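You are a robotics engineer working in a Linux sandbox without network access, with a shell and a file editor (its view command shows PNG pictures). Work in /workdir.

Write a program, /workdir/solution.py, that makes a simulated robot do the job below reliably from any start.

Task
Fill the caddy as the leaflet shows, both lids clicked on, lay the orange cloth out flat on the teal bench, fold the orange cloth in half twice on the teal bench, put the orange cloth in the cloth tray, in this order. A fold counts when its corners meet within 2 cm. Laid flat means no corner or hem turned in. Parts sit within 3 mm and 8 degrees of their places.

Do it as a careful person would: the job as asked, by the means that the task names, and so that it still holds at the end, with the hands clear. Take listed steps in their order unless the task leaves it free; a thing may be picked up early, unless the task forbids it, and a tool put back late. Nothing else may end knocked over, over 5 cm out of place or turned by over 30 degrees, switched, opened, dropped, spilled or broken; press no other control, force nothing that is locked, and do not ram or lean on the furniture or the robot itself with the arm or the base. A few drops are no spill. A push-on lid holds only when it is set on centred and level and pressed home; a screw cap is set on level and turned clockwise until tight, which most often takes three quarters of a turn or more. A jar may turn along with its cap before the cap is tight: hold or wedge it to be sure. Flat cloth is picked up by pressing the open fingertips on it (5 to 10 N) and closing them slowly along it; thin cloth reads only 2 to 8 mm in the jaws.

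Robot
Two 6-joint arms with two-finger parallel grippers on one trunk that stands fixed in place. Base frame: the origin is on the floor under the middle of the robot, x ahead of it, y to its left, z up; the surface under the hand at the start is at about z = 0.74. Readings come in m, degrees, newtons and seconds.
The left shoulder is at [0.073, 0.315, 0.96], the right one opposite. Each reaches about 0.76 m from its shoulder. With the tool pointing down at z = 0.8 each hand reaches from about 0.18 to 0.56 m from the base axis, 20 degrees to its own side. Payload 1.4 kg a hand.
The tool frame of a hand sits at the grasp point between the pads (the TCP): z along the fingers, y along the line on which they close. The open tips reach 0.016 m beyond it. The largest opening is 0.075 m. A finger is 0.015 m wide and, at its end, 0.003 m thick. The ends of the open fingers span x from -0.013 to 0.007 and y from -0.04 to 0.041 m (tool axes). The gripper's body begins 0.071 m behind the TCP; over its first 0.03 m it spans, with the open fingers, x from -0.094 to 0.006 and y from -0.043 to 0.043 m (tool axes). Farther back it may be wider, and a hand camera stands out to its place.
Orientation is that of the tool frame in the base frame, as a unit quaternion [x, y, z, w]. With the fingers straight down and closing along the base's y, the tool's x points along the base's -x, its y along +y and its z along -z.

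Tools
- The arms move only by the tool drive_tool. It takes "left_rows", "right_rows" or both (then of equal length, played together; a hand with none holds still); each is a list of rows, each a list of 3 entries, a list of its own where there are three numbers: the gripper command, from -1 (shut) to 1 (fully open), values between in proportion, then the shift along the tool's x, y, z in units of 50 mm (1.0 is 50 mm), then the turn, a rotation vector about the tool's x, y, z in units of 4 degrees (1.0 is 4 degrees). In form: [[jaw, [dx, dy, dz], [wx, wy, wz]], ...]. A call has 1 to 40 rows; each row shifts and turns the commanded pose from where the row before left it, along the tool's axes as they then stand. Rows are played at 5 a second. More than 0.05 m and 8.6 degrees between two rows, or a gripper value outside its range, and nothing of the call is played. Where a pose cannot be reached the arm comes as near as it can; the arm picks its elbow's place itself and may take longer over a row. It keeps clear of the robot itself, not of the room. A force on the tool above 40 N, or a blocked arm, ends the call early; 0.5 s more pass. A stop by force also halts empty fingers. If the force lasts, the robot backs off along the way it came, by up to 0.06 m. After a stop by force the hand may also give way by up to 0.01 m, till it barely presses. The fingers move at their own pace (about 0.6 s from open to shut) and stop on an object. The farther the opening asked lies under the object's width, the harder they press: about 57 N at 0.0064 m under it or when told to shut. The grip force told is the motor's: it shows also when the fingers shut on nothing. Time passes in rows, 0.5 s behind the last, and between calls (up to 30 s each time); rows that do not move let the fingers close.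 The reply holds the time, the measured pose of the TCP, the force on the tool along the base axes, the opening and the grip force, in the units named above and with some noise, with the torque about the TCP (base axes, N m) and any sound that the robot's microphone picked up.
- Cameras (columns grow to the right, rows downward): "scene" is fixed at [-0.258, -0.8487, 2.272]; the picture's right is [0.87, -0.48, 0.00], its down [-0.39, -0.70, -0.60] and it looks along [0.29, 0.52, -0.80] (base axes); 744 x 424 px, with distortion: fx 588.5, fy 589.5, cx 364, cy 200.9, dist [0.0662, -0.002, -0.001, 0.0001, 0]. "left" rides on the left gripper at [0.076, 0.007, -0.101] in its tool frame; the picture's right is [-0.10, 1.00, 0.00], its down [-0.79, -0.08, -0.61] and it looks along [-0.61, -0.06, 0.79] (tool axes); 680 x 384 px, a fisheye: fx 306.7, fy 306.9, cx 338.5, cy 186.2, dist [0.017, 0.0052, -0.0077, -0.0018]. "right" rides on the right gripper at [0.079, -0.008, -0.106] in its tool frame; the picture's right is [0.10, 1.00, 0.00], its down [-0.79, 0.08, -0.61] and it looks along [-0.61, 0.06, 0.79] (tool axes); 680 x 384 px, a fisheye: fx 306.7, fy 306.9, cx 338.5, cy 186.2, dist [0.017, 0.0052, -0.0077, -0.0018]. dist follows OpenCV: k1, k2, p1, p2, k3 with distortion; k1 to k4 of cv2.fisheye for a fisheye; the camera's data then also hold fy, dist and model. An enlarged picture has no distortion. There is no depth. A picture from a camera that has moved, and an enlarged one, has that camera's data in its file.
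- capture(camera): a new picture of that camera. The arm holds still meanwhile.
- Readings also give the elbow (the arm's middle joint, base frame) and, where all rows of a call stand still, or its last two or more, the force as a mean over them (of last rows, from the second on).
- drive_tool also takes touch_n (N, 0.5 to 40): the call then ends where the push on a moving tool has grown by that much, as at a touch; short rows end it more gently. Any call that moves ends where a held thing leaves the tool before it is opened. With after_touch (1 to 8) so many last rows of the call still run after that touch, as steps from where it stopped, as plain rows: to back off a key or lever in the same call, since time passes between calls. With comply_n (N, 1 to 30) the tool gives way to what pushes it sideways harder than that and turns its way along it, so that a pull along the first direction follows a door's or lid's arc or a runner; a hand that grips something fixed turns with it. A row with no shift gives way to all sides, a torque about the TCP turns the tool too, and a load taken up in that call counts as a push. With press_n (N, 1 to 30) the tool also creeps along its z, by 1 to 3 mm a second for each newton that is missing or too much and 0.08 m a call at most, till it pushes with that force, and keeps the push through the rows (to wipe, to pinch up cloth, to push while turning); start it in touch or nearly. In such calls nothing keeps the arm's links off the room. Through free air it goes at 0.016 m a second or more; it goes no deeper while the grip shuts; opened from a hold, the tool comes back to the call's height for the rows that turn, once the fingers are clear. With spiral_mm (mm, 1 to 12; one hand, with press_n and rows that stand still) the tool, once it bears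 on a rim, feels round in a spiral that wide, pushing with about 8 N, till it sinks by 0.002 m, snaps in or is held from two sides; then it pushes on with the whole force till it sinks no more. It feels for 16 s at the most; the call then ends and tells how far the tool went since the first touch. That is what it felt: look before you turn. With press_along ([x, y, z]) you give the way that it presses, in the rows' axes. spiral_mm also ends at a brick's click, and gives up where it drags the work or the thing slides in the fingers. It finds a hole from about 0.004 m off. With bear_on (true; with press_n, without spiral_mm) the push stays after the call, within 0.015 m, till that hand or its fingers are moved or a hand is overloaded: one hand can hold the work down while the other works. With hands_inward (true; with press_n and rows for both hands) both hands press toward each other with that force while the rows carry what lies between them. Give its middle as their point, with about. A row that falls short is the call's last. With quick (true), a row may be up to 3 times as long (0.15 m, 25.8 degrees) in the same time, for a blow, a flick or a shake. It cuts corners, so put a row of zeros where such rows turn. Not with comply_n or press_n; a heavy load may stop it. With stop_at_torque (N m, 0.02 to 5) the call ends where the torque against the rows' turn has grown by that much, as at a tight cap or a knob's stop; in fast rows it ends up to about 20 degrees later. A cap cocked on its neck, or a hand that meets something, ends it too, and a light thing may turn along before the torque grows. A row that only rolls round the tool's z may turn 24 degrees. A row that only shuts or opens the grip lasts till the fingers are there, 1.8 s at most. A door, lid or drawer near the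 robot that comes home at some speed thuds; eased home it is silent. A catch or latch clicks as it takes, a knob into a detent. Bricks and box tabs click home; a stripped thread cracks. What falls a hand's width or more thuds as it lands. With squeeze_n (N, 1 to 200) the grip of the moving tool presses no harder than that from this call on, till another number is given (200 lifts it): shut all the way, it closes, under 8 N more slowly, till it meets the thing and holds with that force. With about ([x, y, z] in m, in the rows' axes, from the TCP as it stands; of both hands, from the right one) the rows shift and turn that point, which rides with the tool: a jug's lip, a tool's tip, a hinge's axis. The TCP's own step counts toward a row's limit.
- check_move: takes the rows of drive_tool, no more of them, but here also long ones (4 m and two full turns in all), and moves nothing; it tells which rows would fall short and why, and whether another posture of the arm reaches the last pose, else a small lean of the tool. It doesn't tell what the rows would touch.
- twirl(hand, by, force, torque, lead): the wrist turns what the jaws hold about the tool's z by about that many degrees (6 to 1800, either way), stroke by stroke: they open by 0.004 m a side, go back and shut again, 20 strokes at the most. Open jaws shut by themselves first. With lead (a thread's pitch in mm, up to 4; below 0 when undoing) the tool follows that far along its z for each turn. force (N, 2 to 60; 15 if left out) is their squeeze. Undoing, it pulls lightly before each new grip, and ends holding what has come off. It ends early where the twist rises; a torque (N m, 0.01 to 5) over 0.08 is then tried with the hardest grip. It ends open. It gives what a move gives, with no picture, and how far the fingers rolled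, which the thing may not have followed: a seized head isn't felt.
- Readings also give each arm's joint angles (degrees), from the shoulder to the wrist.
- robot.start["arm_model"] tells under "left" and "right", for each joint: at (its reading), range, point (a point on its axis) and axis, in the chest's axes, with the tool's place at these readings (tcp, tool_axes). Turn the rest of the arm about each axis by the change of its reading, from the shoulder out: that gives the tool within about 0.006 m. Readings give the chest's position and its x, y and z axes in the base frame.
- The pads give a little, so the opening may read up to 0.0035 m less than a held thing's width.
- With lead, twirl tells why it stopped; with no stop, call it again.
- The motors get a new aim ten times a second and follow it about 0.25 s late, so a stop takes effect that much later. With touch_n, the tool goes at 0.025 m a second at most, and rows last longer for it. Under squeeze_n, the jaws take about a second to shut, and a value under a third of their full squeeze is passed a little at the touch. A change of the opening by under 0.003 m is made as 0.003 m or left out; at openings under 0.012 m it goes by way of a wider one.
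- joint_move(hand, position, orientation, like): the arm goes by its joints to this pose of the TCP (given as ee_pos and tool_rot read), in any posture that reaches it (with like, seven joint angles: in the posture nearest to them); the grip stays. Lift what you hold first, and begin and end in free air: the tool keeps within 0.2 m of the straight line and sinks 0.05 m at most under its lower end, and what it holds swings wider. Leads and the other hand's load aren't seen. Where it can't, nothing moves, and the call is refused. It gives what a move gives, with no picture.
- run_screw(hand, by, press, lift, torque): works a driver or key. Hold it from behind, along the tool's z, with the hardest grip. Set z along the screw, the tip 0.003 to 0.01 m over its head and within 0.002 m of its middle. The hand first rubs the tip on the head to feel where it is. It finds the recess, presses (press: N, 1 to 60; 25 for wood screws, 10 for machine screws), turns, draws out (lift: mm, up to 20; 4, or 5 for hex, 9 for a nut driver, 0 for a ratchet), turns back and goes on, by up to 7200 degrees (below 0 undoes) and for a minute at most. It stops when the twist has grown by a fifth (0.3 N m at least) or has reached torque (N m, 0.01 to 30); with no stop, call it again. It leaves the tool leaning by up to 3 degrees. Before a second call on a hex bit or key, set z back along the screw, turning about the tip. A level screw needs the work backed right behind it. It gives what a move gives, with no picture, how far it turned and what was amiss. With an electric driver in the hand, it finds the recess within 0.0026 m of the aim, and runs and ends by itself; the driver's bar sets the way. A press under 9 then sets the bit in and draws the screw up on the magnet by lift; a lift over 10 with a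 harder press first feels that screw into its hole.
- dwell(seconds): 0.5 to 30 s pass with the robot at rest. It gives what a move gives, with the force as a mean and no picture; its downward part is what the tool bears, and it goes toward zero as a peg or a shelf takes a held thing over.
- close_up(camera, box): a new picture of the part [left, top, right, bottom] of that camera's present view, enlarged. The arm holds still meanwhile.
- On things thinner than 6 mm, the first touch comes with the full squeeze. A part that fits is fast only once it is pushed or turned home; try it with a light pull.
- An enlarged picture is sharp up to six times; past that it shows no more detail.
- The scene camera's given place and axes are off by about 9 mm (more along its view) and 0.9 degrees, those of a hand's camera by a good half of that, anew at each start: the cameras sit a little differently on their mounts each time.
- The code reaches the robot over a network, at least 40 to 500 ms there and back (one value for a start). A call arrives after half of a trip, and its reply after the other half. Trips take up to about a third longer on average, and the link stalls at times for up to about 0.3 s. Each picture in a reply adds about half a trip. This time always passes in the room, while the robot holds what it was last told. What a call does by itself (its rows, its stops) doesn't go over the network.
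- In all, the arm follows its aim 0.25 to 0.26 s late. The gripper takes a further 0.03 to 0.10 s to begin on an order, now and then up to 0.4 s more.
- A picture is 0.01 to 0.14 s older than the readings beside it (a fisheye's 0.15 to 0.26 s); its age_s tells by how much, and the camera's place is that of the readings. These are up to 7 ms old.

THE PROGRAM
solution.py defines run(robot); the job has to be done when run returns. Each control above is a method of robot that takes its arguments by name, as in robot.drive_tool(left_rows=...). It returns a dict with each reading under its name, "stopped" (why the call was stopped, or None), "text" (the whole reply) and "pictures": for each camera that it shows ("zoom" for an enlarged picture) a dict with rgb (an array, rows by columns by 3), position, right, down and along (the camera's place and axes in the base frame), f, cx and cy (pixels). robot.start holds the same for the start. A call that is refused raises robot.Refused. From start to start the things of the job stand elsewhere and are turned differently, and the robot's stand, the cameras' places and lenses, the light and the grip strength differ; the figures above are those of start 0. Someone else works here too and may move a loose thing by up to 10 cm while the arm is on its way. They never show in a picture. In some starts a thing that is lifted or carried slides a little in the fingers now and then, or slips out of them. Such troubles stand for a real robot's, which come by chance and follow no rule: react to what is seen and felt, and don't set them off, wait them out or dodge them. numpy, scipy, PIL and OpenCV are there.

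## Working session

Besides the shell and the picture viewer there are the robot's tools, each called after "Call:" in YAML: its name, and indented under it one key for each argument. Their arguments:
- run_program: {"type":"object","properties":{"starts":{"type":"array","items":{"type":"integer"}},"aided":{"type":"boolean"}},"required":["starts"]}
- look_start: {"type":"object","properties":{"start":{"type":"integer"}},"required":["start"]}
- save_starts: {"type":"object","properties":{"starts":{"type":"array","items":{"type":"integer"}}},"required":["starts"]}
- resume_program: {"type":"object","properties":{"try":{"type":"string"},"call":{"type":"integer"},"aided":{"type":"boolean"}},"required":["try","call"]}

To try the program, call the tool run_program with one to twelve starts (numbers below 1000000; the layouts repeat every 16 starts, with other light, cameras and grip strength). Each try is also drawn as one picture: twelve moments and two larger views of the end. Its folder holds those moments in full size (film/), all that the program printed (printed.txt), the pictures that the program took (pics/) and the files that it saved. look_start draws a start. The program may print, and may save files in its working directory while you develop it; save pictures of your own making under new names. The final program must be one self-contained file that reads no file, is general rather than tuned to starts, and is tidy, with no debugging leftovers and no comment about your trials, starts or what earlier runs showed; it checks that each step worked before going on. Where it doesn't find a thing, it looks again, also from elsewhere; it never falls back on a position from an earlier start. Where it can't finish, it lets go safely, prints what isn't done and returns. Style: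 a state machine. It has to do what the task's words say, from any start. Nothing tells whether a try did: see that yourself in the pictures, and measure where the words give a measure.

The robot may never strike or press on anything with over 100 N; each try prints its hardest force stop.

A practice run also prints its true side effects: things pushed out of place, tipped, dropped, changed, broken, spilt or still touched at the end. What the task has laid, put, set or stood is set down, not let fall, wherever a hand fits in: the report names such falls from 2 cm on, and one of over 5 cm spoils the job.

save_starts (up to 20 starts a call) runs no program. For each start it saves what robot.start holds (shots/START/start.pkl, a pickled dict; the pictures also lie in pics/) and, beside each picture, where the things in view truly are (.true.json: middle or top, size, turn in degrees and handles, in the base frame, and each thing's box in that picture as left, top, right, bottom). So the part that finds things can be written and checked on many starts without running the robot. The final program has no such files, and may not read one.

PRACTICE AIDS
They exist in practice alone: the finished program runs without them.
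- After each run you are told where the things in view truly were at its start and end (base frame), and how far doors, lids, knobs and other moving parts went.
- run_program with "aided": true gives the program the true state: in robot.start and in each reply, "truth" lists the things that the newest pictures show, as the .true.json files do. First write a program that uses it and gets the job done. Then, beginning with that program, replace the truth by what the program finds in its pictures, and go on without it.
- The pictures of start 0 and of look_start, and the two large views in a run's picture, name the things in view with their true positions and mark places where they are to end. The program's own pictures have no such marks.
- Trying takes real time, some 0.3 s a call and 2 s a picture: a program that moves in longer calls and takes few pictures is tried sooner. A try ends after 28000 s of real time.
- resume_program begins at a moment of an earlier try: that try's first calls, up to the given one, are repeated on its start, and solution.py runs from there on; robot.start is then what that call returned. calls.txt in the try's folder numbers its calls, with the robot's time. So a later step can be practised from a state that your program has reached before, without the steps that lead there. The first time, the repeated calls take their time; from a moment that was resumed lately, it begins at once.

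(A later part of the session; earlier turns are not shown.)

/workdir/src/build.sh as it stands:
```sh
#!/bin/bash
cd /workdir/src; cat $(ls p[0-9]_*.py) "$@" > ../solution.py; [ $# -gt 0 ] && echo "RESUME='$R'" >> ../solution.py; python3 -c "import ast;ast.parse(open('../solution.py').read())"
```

View /workdir/v/a.png

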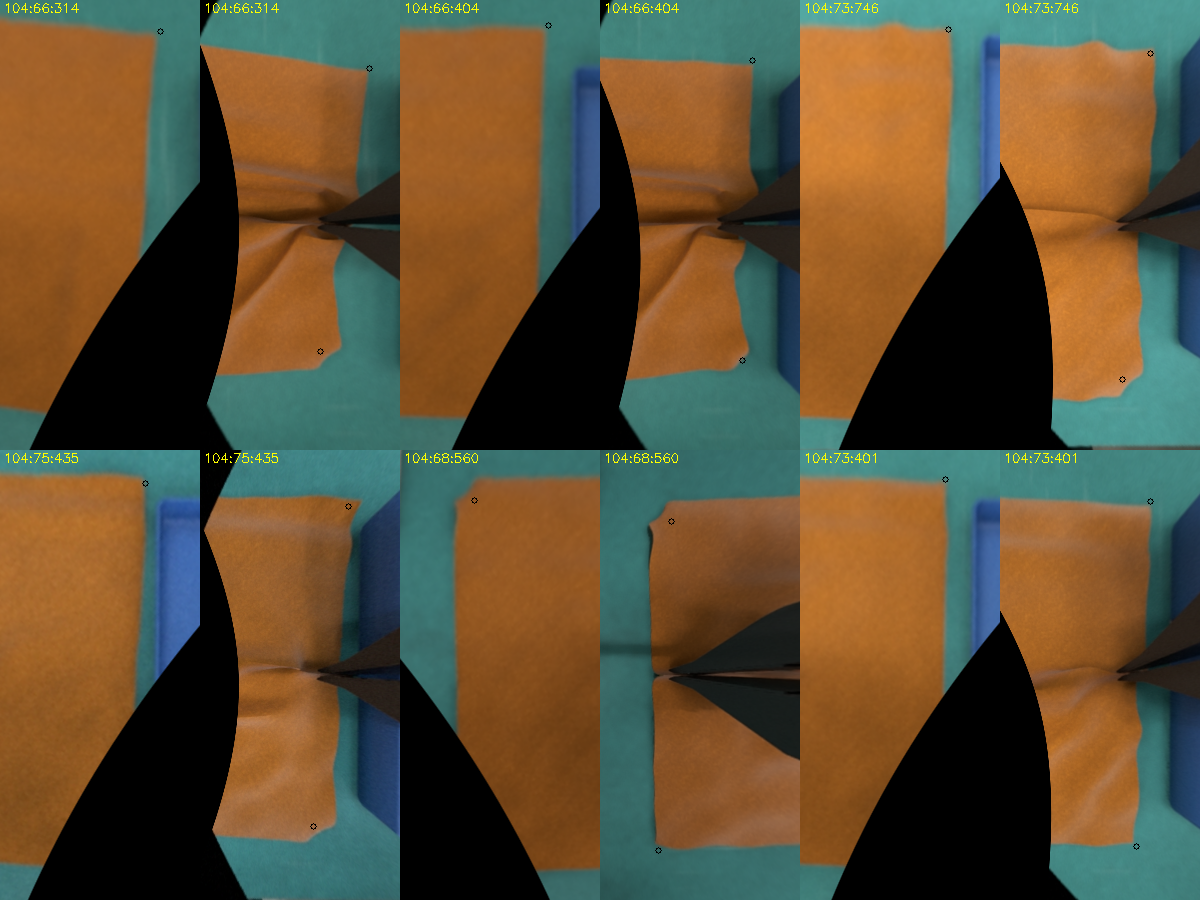

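```bash
cd /workdir; ls src dev; wc -l src/*.py; cat src/p7_cloth.py
```

```text
dev:
D.pkl
M.pkl
S.pkl
S2.pkl
a1.py
a10.py
a2.py
a3.py
a4.py
a5.py
a6.py
a7.py
a8.py
a9.py
arm0.py
c.py
c1.py
cam.py
cap.py
cap2.py
cap3.py
cap4.py
cap5.py
cap6.py
cap7.py
cap8.py
cap9.py
cf.py
cg.py
ch.py
ck.py
cl.py
clothA.pkl
cuts.py
cv.sh
det.pkl
det.py
dg.pkl
dg.py
dry.sh
dryc.sh
e1.py
e2.py
e3.py
e4.py
f1.py
f2.py
fake.py
ff.py
fit0.py
fitv.py
fl.py
fo.py
fp.py
fv.py
fv2.py
gap.pkl
gap.py
gap2.py
gap3.py
ins.sh
k1.py
kin.py
lag.py
lf.py
lib.py
lv.py
lying.py
mkdet.py
mkfl.py
o0.txt
o1.txt
pk.py
pl.py
poses.pkl
pp.py
prof.py
prof2.py
reach.py
reachtest.py
rel.py
rep.py
s1.py
s10.py
s2.py
s3.py
s3.sh
s4.py
s5.py
s6.py
s7.py
s8.py
s9.py
seen.py
sees.pkl
sheet.py
show.py
ss.sh
sum.sh
t69.py
tdet.py
tfl.py
tk.py
tk2.py
tk3.py
tk4.py
tk5.py
tk6.py
top.py
tv.py

src:
build.sh
dbg.py
old5k.txt
old7.txt
old7b.txt
old7c.txt
old7d.txt
old7e.txt
old7f.txt
old7g.txt
old7h.txt
old7i.txt
old7j.txt
old7k.txt
p0_head.py
p1_arm.py
p2_picture.py
p3_survey.py
p4_hands.py
p5_parts.py
p6_caddy.py
p7_cloth.py
p8_job.py
t1.py
t2.py
t3.py
x0.py
x1.py
x2.py
x3.py
x4.py
x5.py
x6.py
x7.py
x8.py
x9.py
xc.py
y1.py
z0.py
z1.py
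z2.py
z3.py
    51 src/dbg.py
   152 src/p0_head.py
   381 src/p1_arm.py
   194 src/p2_picture.py
   213 src/p3_survey.py
   228 src/p4_hands.py
   178 src/p5_parts.py
   278 src/p6_caddy.py
   383 src/p7_cloth.py
   183 src/p8_job.py
    17 src/t1.py
    17 src/t2.py
    20 src/t3.py
    33 src/x0.py
     8 src/x1.py
    11 src/x2.py
   131 src/x3.py
    31 src/x4.py
     6 src/x5.py
    22 src/x6.py
    21 src/x7.py
    42 src/x8.py
    34 src/x9.py
    30 src/xc.py
    67 src/y1.py
   113 src/z0.py
    17 src/z1.py
    19 src/z2.py
    27 src/z3.py
  2907 total


# --------------------------------------------------------------------- cloth

CLOTH = 0.305
UNSAG = 0.6
ZONE = Plan((0.13, -0.65), (0.8, 0.5), 0.002)
LONG_LAY = ((0.347, 0.31), (0.317, 0.28), (0.062, 0.045), (0.027, 0.033), (0.0, 0.025))
SHORT_LAY = ((0.24, 0.175, 40), (0.21, 0.14, 35), (0.15, 0.115, 25), (0.035, 0.025, 8), (0.0, 0.012, 0))
STOW = ((0.24, 0.03), (0.2, 0.045), (0.1, 0.045), (0.02, 0.025), (0, 0.016))
GRASP = (0.037, 0.053, 0.008, 0.014)
CORNER = (0.031, 0.056, 0.042)
FAN = ((-90, 0.06, 0), (-65, 0.075, 0), (-40, 0.065, 0), (-20, 0.05, 0), (0, 0.04, 0), (20, 0.035, -18), (40, 0.03, -35),
       (62, 0.024, -35))


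def farthest(points, way):
    """The end of an outline in a direction."""
    return points[np.argsort(points @ towards(way))[-3:]].mean(0)


def sharpest(outline, point):
    """The smallest angle that an outline makes near a point, between arms of 12 mm."""
    angles = []
    for i in np.flatnonzero(norm(outline - point) < 0.012):
        others = np.roll(outline, -i, 0) - outline[i]
        others = others[norm(others) > 0.012]
        angles.append(np.degrees(np.arccos(np.clip(unit(others[:3].mean(0)) @ unit(others[-3:].mean(0)), -1, 1))))
    return min(angles)


class Shape:
    """The cloth's outline from above. Its tips and sides count from the near left corner and the near side."""

    def __init__(self, outline):
        self.outline = on_bench(outline)
        self.area = cv2.contourArea(np.float32(outline))
        quads = on_bench(list(itertools.combinations(cv2.convexHull(np.float32(outline))[:, 0].astype(float), 4)))
        tips = quads[cross(quads[:, 2] - quads[:, 0], quads[:, 3] - quads[:, 1])[:, 2].argmax()]
        self.tips = np.roll(tips, -np.argmin((tips + np.roll(tips, -1, 0))[:, 0]), 0)
        lines = []
        for i, (a, b) in enumerate(zip(self.tips, np.roll(self.tips, -1, 0))):
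            length, out = norm(b - a), cross(unit(b - a), UP)
            part, bulge = (self.outline - a) @ (b - a) / length ** 2, (self.outline - a) @ out
            middle = (np.abs(part - 0.5) < 0.33) & (bulge > -0.04)
            if middle.sum() < 5:
                raise Trouble("the cloth's outline is not clear")
            slope, offset = np.polyfit(part[middle], bulge[middle], 1)
            lines.append((a + out * offset, b - a + out * slope))
        self.corners = np.array([a + u * cross(b - a, v)[2] / cross(u, v)[2]
                                 for (a, u), (b, v) in zip(lines, lines[-1:] + lines)])
        self.middles = (self.corners + np.roll(self.corners, -1, 0)) / 2
        self.lengths = norm(self.corners - np.roll(self.corners, -1, 0))
        self.centre = self.corners.mean(0)
        self.spans = ((self.outline - self.centre) @ unit(self.corners - self.centre).T).max(0)
        self.bluntness = norm(self.corners - self.centre) - self.spans

    def within(self, tip, depth):
        """A point that far inside a tip."""
        return tip + unit(self.outline[norm(self.outline - tip) < 0.04].mean(0) - tip) * depth

    def unevenness(self):
        """By what share the outline falls short of the whole square."""
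        return max(1 - self.spans.min() / self.spans.max(), 1 - self.lengths.min() / self.lengths.max(),
                   1.01 - self.area / CLOTH ** 2)

    def is_near(self):
        return self.centre[0] < 0.455

    def is_narrow(self):
        """Whether the left or the right hem is turned in."""
        return self.lengths[::2].mean() < min(self.lengths[1::2].mean(), CLOTH) - 0.014

    def is_quarter(self, slack):
        """Whether the outline is the square that two good folds leave."""
        return 0.23 < self.area / CLOTH ** 2 < 0.275 + slack and 0.139 - slack < self.lengths.min() and self.lengths.max() < 0.163 + slack


class Cloth:
    """Spreads, folds and stows the cloth."""

    def __init__(self, hands):
        self.hands = hands
        self.both = self.left, self.right = hands.left, hands.right
        self.last_held, self.misses = None, 0

    @property
    def tray(self):
        return self.hands.survey.pose_of("tray")

    @property
    def site(self):
        """The middle of the free stretch of bench between tray and caddy."""
        return vec(np.clip(self.tray.p[0] + 0.01, 0.39, 0.43), self.tray.p[1] + 0.305, BENCH_Z)

    def _viewpoint(self, arm, target, alone):
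        side, other = np.sign(arm.chain.base[1]), self.both[arm is self.left]
        for lean, distance, yaw in itertools.product((5, 10, 15, 20, 25, 30, 40), (0.44, 0.40), (55, 70, 40, 20, 0)):
            goal = self.hands.viewing(arm, target, pointing(-side * yaw, lean), distance, down=24)
            balls = arm.balls(goal)
            room = apart(balls, other.balls(other.pose)) - 0.03 if alone else (balls[:, 1] - target[1]) * side - BALL_RADII
            if arm.comfortable(goal) and np.all(room > 0):
                return goal
        raise Trouble("there is no view of the cloth")

    @staticmethod
    def _outline(plan, pictures, z=BENCH_Z + 0.002):
        """The largest patch that some picture shows orange and none shows as bench or tray."""
        orange, teal, blue = (np.max([plan.view(picture, picture.colour(name), z) for picture in pictures], 0) > 0.5
                              for name in ("orange", "teal", "blue"))
        outlines = cv2.findContours(np.uint8(orange & ~teal & ~blue), cv2.RETR_EXTERNAL, cv2.CHAIN_APPROX_NONE)[0]
        outline = max(outlines, key=cv2.contourArea, default=None)
        if outline is None or cv2.contourArea(outline) * plan.cell ** 2 < 0.02 ** 2:
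            raise Trouble("the cloth was not found")
        return plan.place(outline[:, 0, ::-1])

    def see(self, target):
        """The cloth's shape, from pictures with the fingers open and shut."""
        hands, arms = self.hands, self.both if target[1] > self.tray.p[1] + 0.1 else [self.right]
        hands.travel({arm: self._viewpoint(arm, target, len(arms) == 1) for arm in arms}, 0.88, jaws=OPEN, rest=1)
        pictures = [hands.look(arm) for arm in arms]
        hands.grip(arms, 0.0)
        return Shape(self._outline(ZONE, pictures + [hands.look(arm) for arm in arms]))

    def approach(self, spots, opening):
        """Bring the fingertips close over their (point, yaw); gives the stances in which they will touch."""
        hands = self.hands
        stances = hands.stances({arm: Stance(point + UP * 0.001, yaw) for arm, (point, yaw) in spots.items()}, opening, 0.03)
        overs = hands.stances({arm: stance._replace(tip=tipped(*stance).p - tipped(*stance).R[:, 2] * 0.05)
                               for arm, stance in stances.items()}, opening)
        hands.travel({arm: tipped(*stance) for arm, stance in overs.items()}, 0.86, jaws=opening, rest=1)
        return stances

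    def touch_down(self, stances, force):
        hands, goals = self.hands, {arm: tipped(*stance) for arm, stance in stances.items()}
        hovers = {arm: shifted(goal, UP * 0.012) for arm, goal in goals.items()}
        hands.straight(hovers, 0.012, rest=1)
        hands.settle(hovers, 0.0015, 2)
        hands.straight(goals, 0.004)
        hands.push({arm: -force * UP for arm in stances})

    def pinch(self, stances, force=6):
        """Press the open fingertips on the cloth and close them along it."""
        self.touch_down(stances, force)
        self.shut(stances, int(max(arm.jaw for arm in stances) / 0.005) + 1, force)

    def shut(self, arms, rows, force):
        """Close the fingers to the end, although the cloth may shift in them and stop the call."""
        hands = self.hands
        for _ in range(5):
            if hands.grip(arms, 0.0, rows) and hands.grip(arms, 0.0, 2):
                break
            loose, rows = [arm for arm in arms if arm.name in (hands.reply["stopped"] or "")], 4
            if loose:
                hands.push({arm: -force * UP for arm in loose})
        self.check_hold(arms)

    @staticmethod
    def check_hold(arms):
        if any(not 0.0008 < arm.width < 0.02 for arm in arms):
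            raise Trouble("the cloth is not in the fingers")

    def rise(self, arms, height=0.07):
        self.hands.sweep({arm: [arm.stance._replace(tip=arm.stance.tip + UP * height)] for arm in arms})

    def release(self, arms, opening=0.04):
        self.hands.grip(arms, opening, 4)
        self.rise(arms)

    def line(self):
        """The middle, the heading and the length of the line from the right fingertips to the left."""
        left, right = (arm.stance.tip for arm in self.both)
        return (left + right) / 2, heading(left - right), norm(left - right)

    def swing(self, stops, length, step=0.015):
        """Carry the line between the hands through stops: (its middle, its heading, the two hands' yaws, their roll)."""
        self.hands.sweep({arm: [Stance(middle + towards(way) * length * side, yaws[i], 0, roll) for middle, way, yaws, roll in stops]
                          for i, (arm, side) in enumerate(zip(self.both, (0.5, -0.5)))}, step, rest=1)
        self.check_hold(self.both)

    def hoist(self, top, way, yaws, roll, length):
        """Lift the cloth off the bench, then turn it in the air."""
        middle, first, _ = self.line()
        held, spin = np.array([arm.stance.yaw for arm in self.both]), np.degrees(wrapped(np.radians(way - first)))
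        aloft = vec((middle + top)[:2] / 2, top[2] - 0.25 * (top[2] - BENCH_Z))
        self.swing([(middle + UP * 0.05, first, held, 0.2 * roll), (aloft, first, held, 0.7 * roll)]
                   + [(top, first + spin * part, held + (yaws - held) * part, roll) for part in (1 / 3, 2 / 3, 1)], length, 0.02)

    def _hem_holds(self, shape):
        """Ways to hold one side by its ends, the best first: a long side, not the one last held, that needs little turning."""
        options = []
        for side, away in itertools.product(range(4), (False, True)):
            ends, mirror = shape.tips[[(side + away) % 4, (side + 1 - away) % 4]], -1 if away else 1
            spin = np.degrees(wrapped(np.radians(90 - heading(ends[0] - ends[1]))))
            spots = {arm: (shape.within(end, CORNER[0] + (0, -0.01, 0.008)[self.misses % 3]), yaw * mirror - spin / 2)
                     for arm, end, yaw in zip(self.both, ends, (-45, 45))}
            if abs(spin) < 100:
                length = min(norm(ends[0] - ends[1]), CLOTH - 0.005)
                cost = (0.0002 if shape.is_narrow() else 0.0006) * abs(spin) - length + 0.12 * (side == self.last_held)
                options.append((cost + 0.005 * (side == 1) + 0.002 * away, side, spots, spin, away))
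        return sorted(options, key=lambda option: option[0])

    def spread(self, shape):
        """Take up one side by its ends, stretch it, and lay the cloth down by drawing it over the bench."""
        for _, side, spots, spin, away in self._hem_holds(shape):
            with suppress(Trouble):
                stances = self.approach(spots, CORNER[1])
                break
        else:
            raise Trouble("there is no way to take up the cloth")
        self.last_held, self.misses = side, self.misses + 1
        self.pinch(stances)
        self.last_held, self.misses, mirror = (2, 0, -1) if away else (0, 0, 1)
        yaws = np.clip([arm.stance.yaw + spin for arm in self.both], -100, 100)
        top, easy, length = self.site + UP * 0.32, np.array([-30.0, 30.0]) * mirror, self.line()[2]
        self.hoist(top, 90, easy, 0, length)
        while length < CLOTH - CORNER[2] and length - self.line()[2] < 0.01:
            length = min(length + 0.024, CLOTH - CORNER[2])
            self.swing([(top, 90, easy, 0)], length, 0.02)
        middle = vec(0.475, self.site[1:]) if away else self.site
        self.swing([(middle + vec((back - 0.137) * mirror, 0, height), 90, easy if height > 0.1 else yaws, 0)
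                    for back, height in LONG_LAY], self.line()[2])
        self.release(self.both)
        return middle

    def drag(self, shape, away):
        """Press on the far or the near corners and pull them along and apart: what is turned under behind unrolls."""
        hands, leading, trailing = self.hands, *([[3, 2], [0, 1]][::1 if away else -1])
        spots = [shape.within(tip, 0.022) for tip in shape.tips[leading]]
        veer = 2 * (shape.spans[trailing] - 0.5 * shape.spans[leading]) @ [1, -1]
        middle = vec(0.63 if away else 0.285, self.site[1] + (np.clip(veer, -0.015, 0) if away else np.clip(veer, 0, 0.04)), BENCH_Z)
        half = min(norm(spots[0] - spots[1]) + 0.04, CLOTH - 0.022) / 2
        stances = self.approach({arm: (spot, hands.bearing(arm, spot)) for arm, spot in zip(self.both, spots)}, 0.0)
        self.touch_down(stances, 3)
        hands.sweep({arm: [stances[arm]._replace(tip=middle + vec(0, side, 0.001), lean=0)]
                     for arm, side in zip(self.both, (half, -half))}, 0.012, press=3, rest=1)
        self.rise(self.both, 0.05)
        return middle + vec(-0.135 if away else 0.135, 0, 0)

    def scrape(self, shape):
        """Press on the bluntest corner and slide inward, which unrolls what is turned under there."""
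        hands, corner = self.hands, int(shape.bluntness.argmax())
        arm, way = self.both[corner in (1, 2)], unit(shape.centre - shape.corners[corner])
        spot = shape.centre - way * (shape.spans[corner] - 0.006)
        hands.park(self.both[arm is self.left])
        stance = self.approach({arm: (spot, hands.bearing(arm, spot))}, 0.0)[arm]
        for stroke in range(2):
            start = stance._replace(tip=stance.tip + way * 0.012 * stroke)
            self.touch_down({arm: start}, 4)
            hands.sweep({arm: [start._replace(tip=start.tip + way * 0.028)]}, 0.006, press=4, rest=1)
            self.rise([arm], 0.03)

    def check_flaps(self, arm, outward):
        """Make sure that a pinch has taken the cloth evenly, and that neither corner beside it is turned in."""
        picture, tip, flaps = self.hands.look(arm), on_bench(arm.stance.tip), []
        for side in (-90, 90):
            near = tip + towards(outward + side) * 0.138 + towards(outward) * 0.014
            outline = on_bench(self._outline(Plan(near[:2] - 0.06, near[:2] + 0.06, 0.001), [picture]))
            corner = farthest(outline, outward + side / 2)
            flaps.append(((corner - tip) @ towards(outward + side), sharpest(outline, corner)))
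        self.flaps = lengths, angles = np.transpose(flaps)
        if arm.width > 0.0045 or lengths.min() < 0.126 or np.ptp(lengths) > 0.016:
            raise Trouble("the cloth has bunched at the fingers")
        if angles.max() > 125:
            raise Trouble("a corner of the cloth is turned in")

    def fold_once(self, shape):
        """Hang the cloth from the ends of its middle line and lay it down double. The right hand keeps its hold."""
        ends = shape.middles[[3, 1]] - unit(shape.middles[2] - shape.middles[0]) * 0.001
        ends += unit(ends[::-1] - ends) * 0.012
        self.left.strictness = self.right.strictness = 4
        stances = self.approach({arm: (end, heading(ends[1] - ends[0])) for arm, end in zip(self.both, ends)}, 0.05)
        self.pinch({arm: stance._replace(roll=-UNSAG) for arm, stance in stances.items()})
        self.left.strictness = self.right.strictness = 1
        for arm, outward in zip(self.both, (ends[0] - ends[1], ends[1] - ends[0])):
            self.check_flaps(arm, heading(outward))
        yaws, length = np.array([-90, -90]), self.line()[2] + 0.003
        crease = np.maximum(self.site - vec(CLOTH / 4, 0, 0), [0.335, -1, 0])
        stops = [(crease + vec(back, 0, height), 90, yaws, roll) for back, height, roll in SHORT_LAY]
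        self.hoist(*stops[0], length)
        self.swing(stops[1:], length, 0.012)
        middle, _, length = self.line()
        self.release([self.left])
        return on_bench(middle), length / 2

    def lead(self, held):
        """Move the held end of the crease exactly to a place just over the lower half."""
        hands, right = self.hands, self.right
        goal = tipped(*hands.stances({right: Stance(held, 82, 0, FAN[-1][2])}, 0.0)[right])
        hands.straight({right: goal}, 0.008, rest=1)
        hands.settle({right: goal}, 0.0015, 3, vec(0, 0, TIP))
        self.check_hold([right])

    def _overhead(self, target):
        """A pose of the left hand that looks steeply down on a point and leaves the right one room to go on."""
        left, right = self.both
        others = right.balls(stacked([right.pose, tipped(*right.stance._replace(tip=right.stance.tip + [-0.06, 0.03, 0], yaw=82))]))
        for slant, distance, yaw, roll in itertools.product((0, 6, 12, 20, 30), (0.36, 0.42), (-90, -60, -115), (25, 10, 40)):
            goal = self.hands.viewing(left, target, pointing(yaw, slant - 20, roll), distance, 20, -roll)
            if left.comfortable(goal) and apart(left.balls(goal), others).min() > 0.03:
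                return goal
        raise Trouble("there is no view of the cloth's corners")

    def fold_twice(self, pivot, radius):
        """Turn the right half over like a fan, until its free corner comes to lie on that of the left half."""
        hands, left, right, near = self.hands, self.left, self.right, pivot + vec(0.138, CLOTH / 2, 0)
        plan = Plan(near[:2] - [0.07, 0.13], near[:2] + [0.11, 0.06], 0.001)
        hands.park(left)
        right.strictness = 3
        hands.sweep({right: [Stance(pivot + towards(way) * np.sqrt((radius - 0.005) ** 2 - height ** 2) + UP * height, way, 0, roll)
                             for way, height, roll in FAN]}, 0.01, rest=1)
        self.check_hold([right])
        hands.travel({left: self._overhead(near + vec(0.015, -0.025, 0))}, jaws=OPEN, rest=1)
        outline = on_bench(self._outline(plan, [hands.look(left)], BENCH_Z + 0.006))
        under = farthest(outline[norm(outline - near) < 0.035], 45)
        if norm(under - near) > 0.025:
            raise Trouble("the first fold is askew")
        self.lead(pivot + towards(78) * radius + UP * FAN[-1][1])
        for short in (0.011, 0.0):
            outline = on_bench(self._outline(plan, [hands.look(left)], BENCH_Z + 0.007))
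            beyond = outline[outline[:, 0] > under[0] + 0.004]
            if not len(beyond):
                break
            miss = under + vec(short, 0.003 - 0.8 * short, 0) - farthest(beyond, 40)
            if norm(miss) > 0.04 + 3 * short:
                raise Trouble("the upper half of the cloth has not turned over cleanly")
            held = on_bench(right.stance.tip) + vec(miss[0], miss[1] + 0.8 * miss[0], FAN[-1][1])
            self.lead(vec(held[0], pivot[1] + np.clip(held[1] - pivot[1], radius - 0.02, radius + 0.016), held[2]))
        self.release([right])
        left.strictness = right.strictness = 1
        return (pivot + under) / 2

    def take_packet(self, packet):
        """Pin the packet with one finger while the other, tilted down on the bench, pushes the last crease up to it."""
        hands, right = self.hands, self.right
        side = int(np.argmin(packet.middles[:, 1]))
        out = heading(cross(packet.corners[(side + 1) % 4] - packet.corners[side], UP)) % 360
        spot = packet.middles[side] - towards(out) * GRASP[0]
        hands.park(self.left)
        right.strictness = 4
        stance = self.approach({right: (spot + towards(out) * GRASP[1] / 2, out - 270)}, GRASP[1])[right]
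        right.strictness = 1
        openings = np.linspace(GRASP[1], 0, 12)
        steps = np.minimum(GRASP[2], 0.3 * openings)
        rolls = np.degrees(np.arcsin(GRASP[2] / np.maximum(openings, GRASP[2] / 0.3)))
        leads = np.minimum(np.arange(12) / 2, 1) * GRASP[3]
        first, *rest = (stance._replace(tip=spot + towards(out) * (opening / 2 - lead) + UP * (step / 2 + 0.001), roll=roll)
                        for opening, step, roll, lead in zip(openings, steps, rolls, leads))
        self.touch_down({right: first}, 4)
        hands.follow({right: [right.joints_for(tipped(*stance)) for stance in rest]}, openings[1:], press=4)
        self.shut([right], 2, 4)

    def stow(self):
        """Draw the held packet over the rim into the tray."""
        right, way = self.right, 270 + np.degrees(wrapped(4 * turn_of(self.tray.R)[2]) / 4)
        held, end = right.stance, self.tray.p + towards(way) * 0.062
        stops = [Stance(end - towards(way) * back + UP * height, way - 270, 0, 10) for back, height in STOW
                 if back <= max((end - held.tip) @ towards(way), 0)]
        self.hands.sweep({right: [held._replace(tip=held.tip + UP * 0.015)] + stops}, 0.012, rest=1)
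        self.check_hold([right])
        self.release([right], 0.03)

    def in_tray(self, packet):
        return np.abs(to_local(self.tray, packet.outline)[:, :2]).max() < FIXTURES["tray"].half[0] - 0.004

    def put_down(self):
        """Lay what the hands still hold on the bench, and let go."""
        hands = self.hands
        self.left.strictness = self.right.strictness = 1
        holders = [arm for arm in self.both if arm.laden and arm.stance.tip[2] > BENCH_Z + 0.05]
        with suppress(Trouble):
            if len(holders) == 1:
                hands.park(self.both[holders[0] is self.left])
            if holders:
                middle = np.mean([arm.stance.tip for arm in holders], 0)
                hands.sweep({arm: [Stance(self.site + vec(back - 0.11, arm.stance.tip[1] - middle[1], height), arm.stance.yaw)
                                   for back, height in LONG_LAY if height < middle[2] - BENCH_Z] for arm in holders})
        for arm in self.both:
            hands.regain(arm)
        hands.grip(self.both, 0.04, 4)
        for arm in sorted(self.both, key=lambda arm: -arm.pose.p[2]):
            with suppress(Trouble):
                hands.park(arm)
```

```bash
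cd /workdir; cat src/p8_job.py; cat src/z0.py; cat build.sh
```

```text
# --------------------------------------------------------- the state machine

STEPS = ("fill the caddy", "lay the cloth out flat", "fold the cloth twice", "put the cloth in the tray")
MOST_VISITS = {"calibrate": 3, "find_part": 5, "insert_part": 18, "inspect_cloth": 70, "spread_cloth": 25,
               "drag_cloth": 45, "fold_once": 8, "inspect_packet": 16, "take_packet": 8, "recover_cloth": 25}
SETBACKS = (Trouble, ValueError, IndexError, cv2.error)
SEARCH = ((0, 0), (0.12, 0), (0, 0.15), (0, -0.25))


class Job:
    """Each state does one thing, checks it and returns the state that follows. A setback leads to a recovery state."""

    def __init__(self, robot):
        self.hands = Hands(robot)
        self.caddy, self.cloth = Caddy(self.hands), Cloth(self.hands)
        self.steps_done, self.visits = 0, Counter()
        self.part, self.attempts = None, 0
        self.middle = self.shape = self.crease = None
        self.drags = self.misses = 0
        self.scraped = self.folded = False

    def run(self, state):
        while state is not None:
            name = state.__name__
            self.visits[name, self.part] += 1
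            if self.visits[name, self.part] > MOST_VISITS.get(name, 12):
                print(f"Giving up: {name} has been tried too often.")
                state = self.finish
            try:
                state = state()
            except SETBACKS as setback:
                print(f"{name}: {setback}")
                state = self.recover_cloth if self.steps_done else self.recover_part if self.part else self.calibrate

    def calibrate(self):
        self.hands.calibrate()
        return self.choose_part

    def choose_part(self):
        self.part = next((name for name in PARTS if name not in self.caddy.seated), None)
        self.attempts = 0
        if self.part is None:
            self.hands.maps.pop("cloth", None)
            self.steps_done, self.middle = 1, self.cloth.site
            return self.inspect_cloth
        return self.take_part if self.part in self.caddy.parts.poses else self.find_part

    def find_part(self):
        self.caddy.survey()
        if self.part in self.caddy.parts.poses:
            return self.take_part
        if PARTS[self.part].on == "caddy" and self.caddy.sits(self.part):
            self.caddy.seated.append(self.part)
            return self.choose_part
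        raise Trouble(f"the {self.part} was not found")

    def take_part(self):
        self.caddy.take(self.part)
        return self.carry_part

    def carry_part(self):
        self.caddy.carry(self.part)
        return self.set_part_down if self.caddy.spot else self.insert_part

    def set_part_down(self):
        self.caddy.set_down(self.part)
        return self.take_part

    def insert_part(self):
        if self.caddy.insert(self.part, self.attempts):
            return self.release_part
        self.attempts += 1
        if self.attempts < 6:
            return self.insert_part
        self.attempts = 0
        self.caddy.divert(self.part)
        return self.carry_part

    def release_part(self):
        """Let go of a part that was felt to go home. Should it not show there, see whether it has come out again."""
        caddy, part = self.caddy, self.part
        caddy.let_go(part, caddy.seat(part).pose)
        if not caddy.sits(part):
            caddy.survey()
            if part in caddy.parts.poses:
                return self.take_part
            print(f"The {part} was felt to go home, but could not be made out in its place.")
        caddy.seated.append(part)
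        caddy.parts.note(part, caddy.seat(part).pose)
        return self.choose_part

    def recover_part(self):
        self.caddy.withdraw(self.part)
        return self.carry_part if self.caddy.holds(self.part) else self.find_part

    def find_cloth(self):
        """Look where the cloth was left; after each look in vain, somewhere else."""
        self.misses += 1
        self.shape = self.cloth.see(self.middle + vec(SEARCH[(self.misses - 1) % len(SEARCH)], 0))
        self.middle, self.misses = self.cloth.site, 0
        return self.shape

    def inspect_cloth(self):
        """Decide by the cloth's outline whether it is flat, wants smoothing, or has to be taken up and spread."""
        self.steps_done, self.folded = 1, False
        shape = self.find_cloth()
        uneven, near = shape.unevenness(), shape.is_near()
        placed = near and shape.middles[1, 1] > self.cloth.tray.p[1] + 0.135
        blunt = shape.bluntness.max() > 0.0115 + 0.001 * self.visits["scrape_corner", None]
        if placed and self.drags and not blunt and uneven < min(0.045 + 0.0015 * self.visits["inspect_cloth", None], 0.07):
            self.steps_done = 2
            return self.fold_once
        if blunt and near and self.drags >= 2 and uneven < 0.1 and not shape.is_narrow() and not self.scraped:
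            return self.scrape_corner
        stuck = shape.is_narrow() or near and (self.drags >= 4 or self.drags >= 2 and uneven > 0.1)
        return self.spread_cloth if stuck or shape.area < 0.68 * CLOTH ** 2 else self.drag_cloth

    def spread_cloth(self):
        self.middle, self.drags, self.scraped = self.cloth.spread(self.shape), 0, False
        return self.inspect_cloth

    def scrape_corner(self):
        self.drags, self.scraped = 0, True
        self.cloth.scrape(self.shape)
        return self.inspect_cloth

    def drag_cloth(self):
        self.drags += 1
        self.middle = self.cloth.drag(self.shape, self.shape.is_near())
        return self.inspect_cloth

    def fold_once(self):
        self.drags = 0
        self.crease = self.cloth.fold_once(self.shape)
        return self.fold_again

    def fold_again(self):
        self.middle, self.folded = self.cloth.fold_twice(*self.crease), True
        return self.inspect_packet

    def inspect_packet(self):
        """A packet that is out of square is spread and folded anew."""
        shape = self.find_cloth()
        self.middle = shape.centre
        if not shape.is_quarter(0.002 * (self.visits["fold_again", None] - 1)):
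            print("The cloth's corners do not meet.")
            return self.inspect_cloth
        self.steps_done = 4 if self.cloth.in_tray(shape) else 3
        return self.finish if self.steps_done == 4 else self.take_packet

    def take_packet(self):
        self.cloth.take_packet(self.shape)
        return self.stow_packet

    def stow_packet(self):
        self.middle = self.cloth.tray.p
        self.cloth.stow()
        return self.inspect_packet

    def recover_cloth(self):
        self.cloth.put_down()
        return self.inspect_packet if self.folded else self.inspect_cloth

    def finish(self):
        """Set down whatever is still held, take the hands clear and tell what is left undone."""
        with suppress(*SETBACKS):
            if self.part and self.caddy.holds(self.part):
                self.caddy.divert(self.part)
                self.caddy.carry(self.part)
                self.caddy.set_down(self.part)
            elif 0 < self.steps_done < len(STEPS):
                self.cloth.put_down()
        with suppress(*SETBACKS):
            self.hands.park(self.hands.left, self.hands.right)
        undone = STEPS[self.steps_done:]
        print("Not done: " + "; ".join(undone) + "." if undone else "The job is done.")


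def run(robot):
    job = Job(robot)
    job.run(job.calibrate)

def nth(first):
    import glob
    return int(_os.environ.get('NTH',0)) if 'FAKE' in globals() else max(int(d.split('/')[-1][:3]) for d in glob.glob('/workdir/runs/[0-9][0-9][0-9]_*'))-first
def aided(m): return bool(getattr(m,'truth',None)) and 'orange cloth' in m.truth
def rect(p,hx,hy,yaw=0):
    q=p+np.array([[1,1,0],[-1,1,0],[-1,-1,0],[1,-1,0.]])*[hx,hy,0]@turn(UP*np.radians(yaw)).T
    return Shape(np.vstack([np.linspace(q[i-1],q[i],100) for i in range(4)])[:,:2])
_see=Cloth.see
def _s(self,target):
    m=self.hands
    if 'FAKE' in globals():
        try: _see(self,target)
        except Trouble as e:
            if 'not found' not in str(e) and 'not clear' not in str(e): raise
        return rect(target,*SCRIPT.pop(0))
    s=_see(self,target); tag='tray' if target[1]<self.tray.p[1]+.1 else STATE[0][8:]; txt=''; c=s.corners
    if aided(m):
        t=truth(m,'orange cloth'); c=corners(m)
        if tag=='cloth' and s.area>.9*CLOTH**2: m.order=[int(np.argmin(norm((c-k)[:,:2]))) for k in s.corners]
        c=c[getattr(m,'order',slice(None))]; d=norm(c[:,None]-c[None]); e=norm((c[:,None]-c[None])[...,:2])
        txt='open %.2f top %d'%(t['lies_open'],t['top_z']*1e3-740)
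        if tag!='cloth': txt+=' MAX %d xy %d %s'%(d.max()*1e3,e.max()*1e3,mm(c-c.mean(0)*[1,1,0]-UP*BENCH_Z))
    log('see',m.calls,tag,s.outline[:,:2],s.tips[:,:2],c)
    say('see',tag,m.calls,'A%.2f U%.3f'%(s.area/CLOTH**2,s.unevenness()),'at',mm(s.centre[:2]),'len',mm(s.lengths),'blunt',mm(s.bluntness),txt)
    return s
Cloth.see=_s
_pinch=Cloth.pinch
def _p(self,st,*a,**k):
    try: _pinch(self,st,*a,**k)
    finally: say('  pinch',self.hands.calls,*['%s %.0f/%.0f/%.0f w%.1f %s'%(a.name[0],*a.stance[1:],a.width*1e3,mm(a.stance.tip)) for a,s in st.items()])
def peek(self,tag):
    m=self.hands
    if aided(m) and 'FAKE' not in globals() and PEEK:
        r=m.reply; m.picture('right'); m.reply=r; c=corners(m)[getattr(m,'order',slice(None))]; say('  peek',tag,m.calls,mm(m.right.stance.tip),mm(c-on_bench(m.right.stance.tip)))
PEEK=True
_cf=Cloth.check_flaps
def _c(self,arm,out):
    if 'FAKE' in globals(): return
    self.flaps=None
    try: _cf(self,arm,out)
    finally:
        m=self.hands; txt=''
        if aided(m): c=corners(m)[getattr(m,'order',slice(None))]; txt=mm((c-on_bench(arm.stance.tip))[[0,3] if arm.name=='left' else [1,2]])
        if self.flaps is not None: say('  flaps',arm.name[0],m.calls,'w%.1f'%(arm.width*1e3),mm(self.flaps[0]),self.flaps[1].round().astype(int).tolist(),txt)
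Cloth.check_flaps=_c
_sh=Cloth.shut
def _sh2(self,*a):
    _sh(self,*a)
    if STATE[0]=='take_packet': say('  shut w%.1f %.0f/%.0f/%.0f'%(self.right.width*1e3,*self.right.stance[1:]))
Cloth.shut=_sh2
_rel=Cloth.release
def _r(self,arms,*a,**k):
    say('  drop',self.hands.calls,*['%s %.0f/%.0f/%.0f w%.1f %s'%(a.name[0],*a.stance[1:],a.width*1e3,mm(a.stance.tip)) for a in arms])
    _rel(self,arms,*a,**k)
Cloth.release=_r
def rel(m,P):
    c=corners(m)[getattr(m,'order',slice(None))]-P; return mm(c)
_far=farthest
def farthest(points,way):
    r=_far(points,way); m=JOB[0].hands
    if STATE[0]=='fold_again': say('     seen',m.calls,mm((r-JOB[0].crease[0])[:2]))
    return r
_ol=Cloth._outline
def _lo(plan,pictures,*a):
    m=JOB[0].hands
    if STATE[0]=='fold_again':
        P=JOB[0].crease[0]; say('  far',m.calls,'held',mm((m.right.stance.tip-P)),'%.0f/%.0f/%.0f'%m.right.stance[1:],'cam',mm(pictures[0].pose.p-P),rel(m,P) if aided(m) and 'FAKE' not in globals() else '')
    return _ol(plan,pictures,*a)
Cloth._outline=staticmethod(_lo)
if 'FAKE' in globals():
    def _fo(plan,pictures,z=0):
        if plan is ZONE: return _ol(plan,pictures)
        m=JOB[0].hands; P=JOB[0].crease[0]; h=on_bench(m.right.stance.tip); w=heading(h-P)
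        say('  far',m.calls,'held',mm((m.right.stance.tip-P)),'%.0f/%.0f/%.0f'%m.right.stance[1:],'cam',mm(pictures[0].pose.p-P))
        return np.vstack([np.linspace(c,c-d,50) for c in ((h+towards(w)*.01+towards(w-90)*.136)[:2],(P+[.138,.152,0])[:2]) for d in ([.1,0],[0,.1])])
    Cloth._outline=staticmethod(_fo)
    SCRIPT=eval(_os.environ.get('S','[(.09,.11,10),(.12,.13,0),(.14,.08,0),(.12,.13,0),(.15,.12),(.15,.12),(.152,.152),(.076,.076),(.076,.076)]'))
STATE=['']; JOB=[None]
def wrap(name):
    f=getattr(Job,name)
    def g(self):
        m=self.hands; STATE[0]=name; JOB[0]=self; self.next=name
        if name=='inspect_cloth' and getattr(self,'cloth_only',0): m.posts={n:Post(to_world(m.survey.pose_of('caddy'),vec(x,y,.006)),r,.1) for n,(x,y,r) in HOLES.items()}
        if getattr(m,'calls',0)>CAP and self.steps_done<2 and name!='finish': say('CAP'); return None
        if ONCE and name in('inspect_cloth','finish') and self.visits['fold_again',None]: return None
        if name in MARK and hasattr(m,'calls'): checkpoint(m,self,name)
        elif name not in QUIET: say('>',name,getattr(m,'calls',0),self.part or '')
        try: return f(self)
        except Exception as e:
            say('TROUBLE',name,m.calls,repr(e),[(x.name,x.lineno) for x in _tb.extract_tb(e.__traceback__)][2:] if not isinstance(e,Trouble) else _tb.extract_tb(e.__traceback__)[-2].name,m.reply['text'][:160] if m.reply.get('stopped') else ''); raise
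    g.__name__=name; setattr(Job,name,g)
MARK=('choose_part','spread_cloth','drag_cloth','scrape_corner','fold_once','fold_again','take_packet'); QUIET=('inspect_cloth','inspect_packet')
def work(robot):
    for n in [n for n in vars(Job) if n[0]!='_' and n not in('run','find_cloth')]: wrap(n)
    if 'FAKE' in globals() or RESUME:
        if 'FAKE' in globals(): o=begin(robot)
        elif RESUME=='auto': o=restore('/workdir/runs/%s.pkl'%open('/workdir/next.txt').read().split()[nth(FIRST)])
        else: o=restore('/workdir/runs/%s.pkl'%RESUME)
        if isinstance(o,Job): job=o
        else:
            job=Job(robot); job.hands=o; job.caddy=getattr(o,'job',None) or Caddy(o); job.cloth=Cloth(o); job.next='choose_part'
            if 'FAKE' in globals(): o.maps={}; o.truth={}
    else:
        job=Job(robot); job.hands.truth={t['name']:t for t in robot.start.get('truth',[]) if 'centre' in t}; job.next='calibrate'
    if ONLY=='cloth' and len(job.caddy.seated)<6: job.caddy.seated=list(PARTS); job.cloth_only=True
    if ONLY=='caddy': job.inspect_cloth=job.finish
    tweak(job)
    job.run(getattr(job,job.next))
def tweak(job): pass
ONCE=False
ONLY='all'
CAP=800cat: build.sh: No such file or directory
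```

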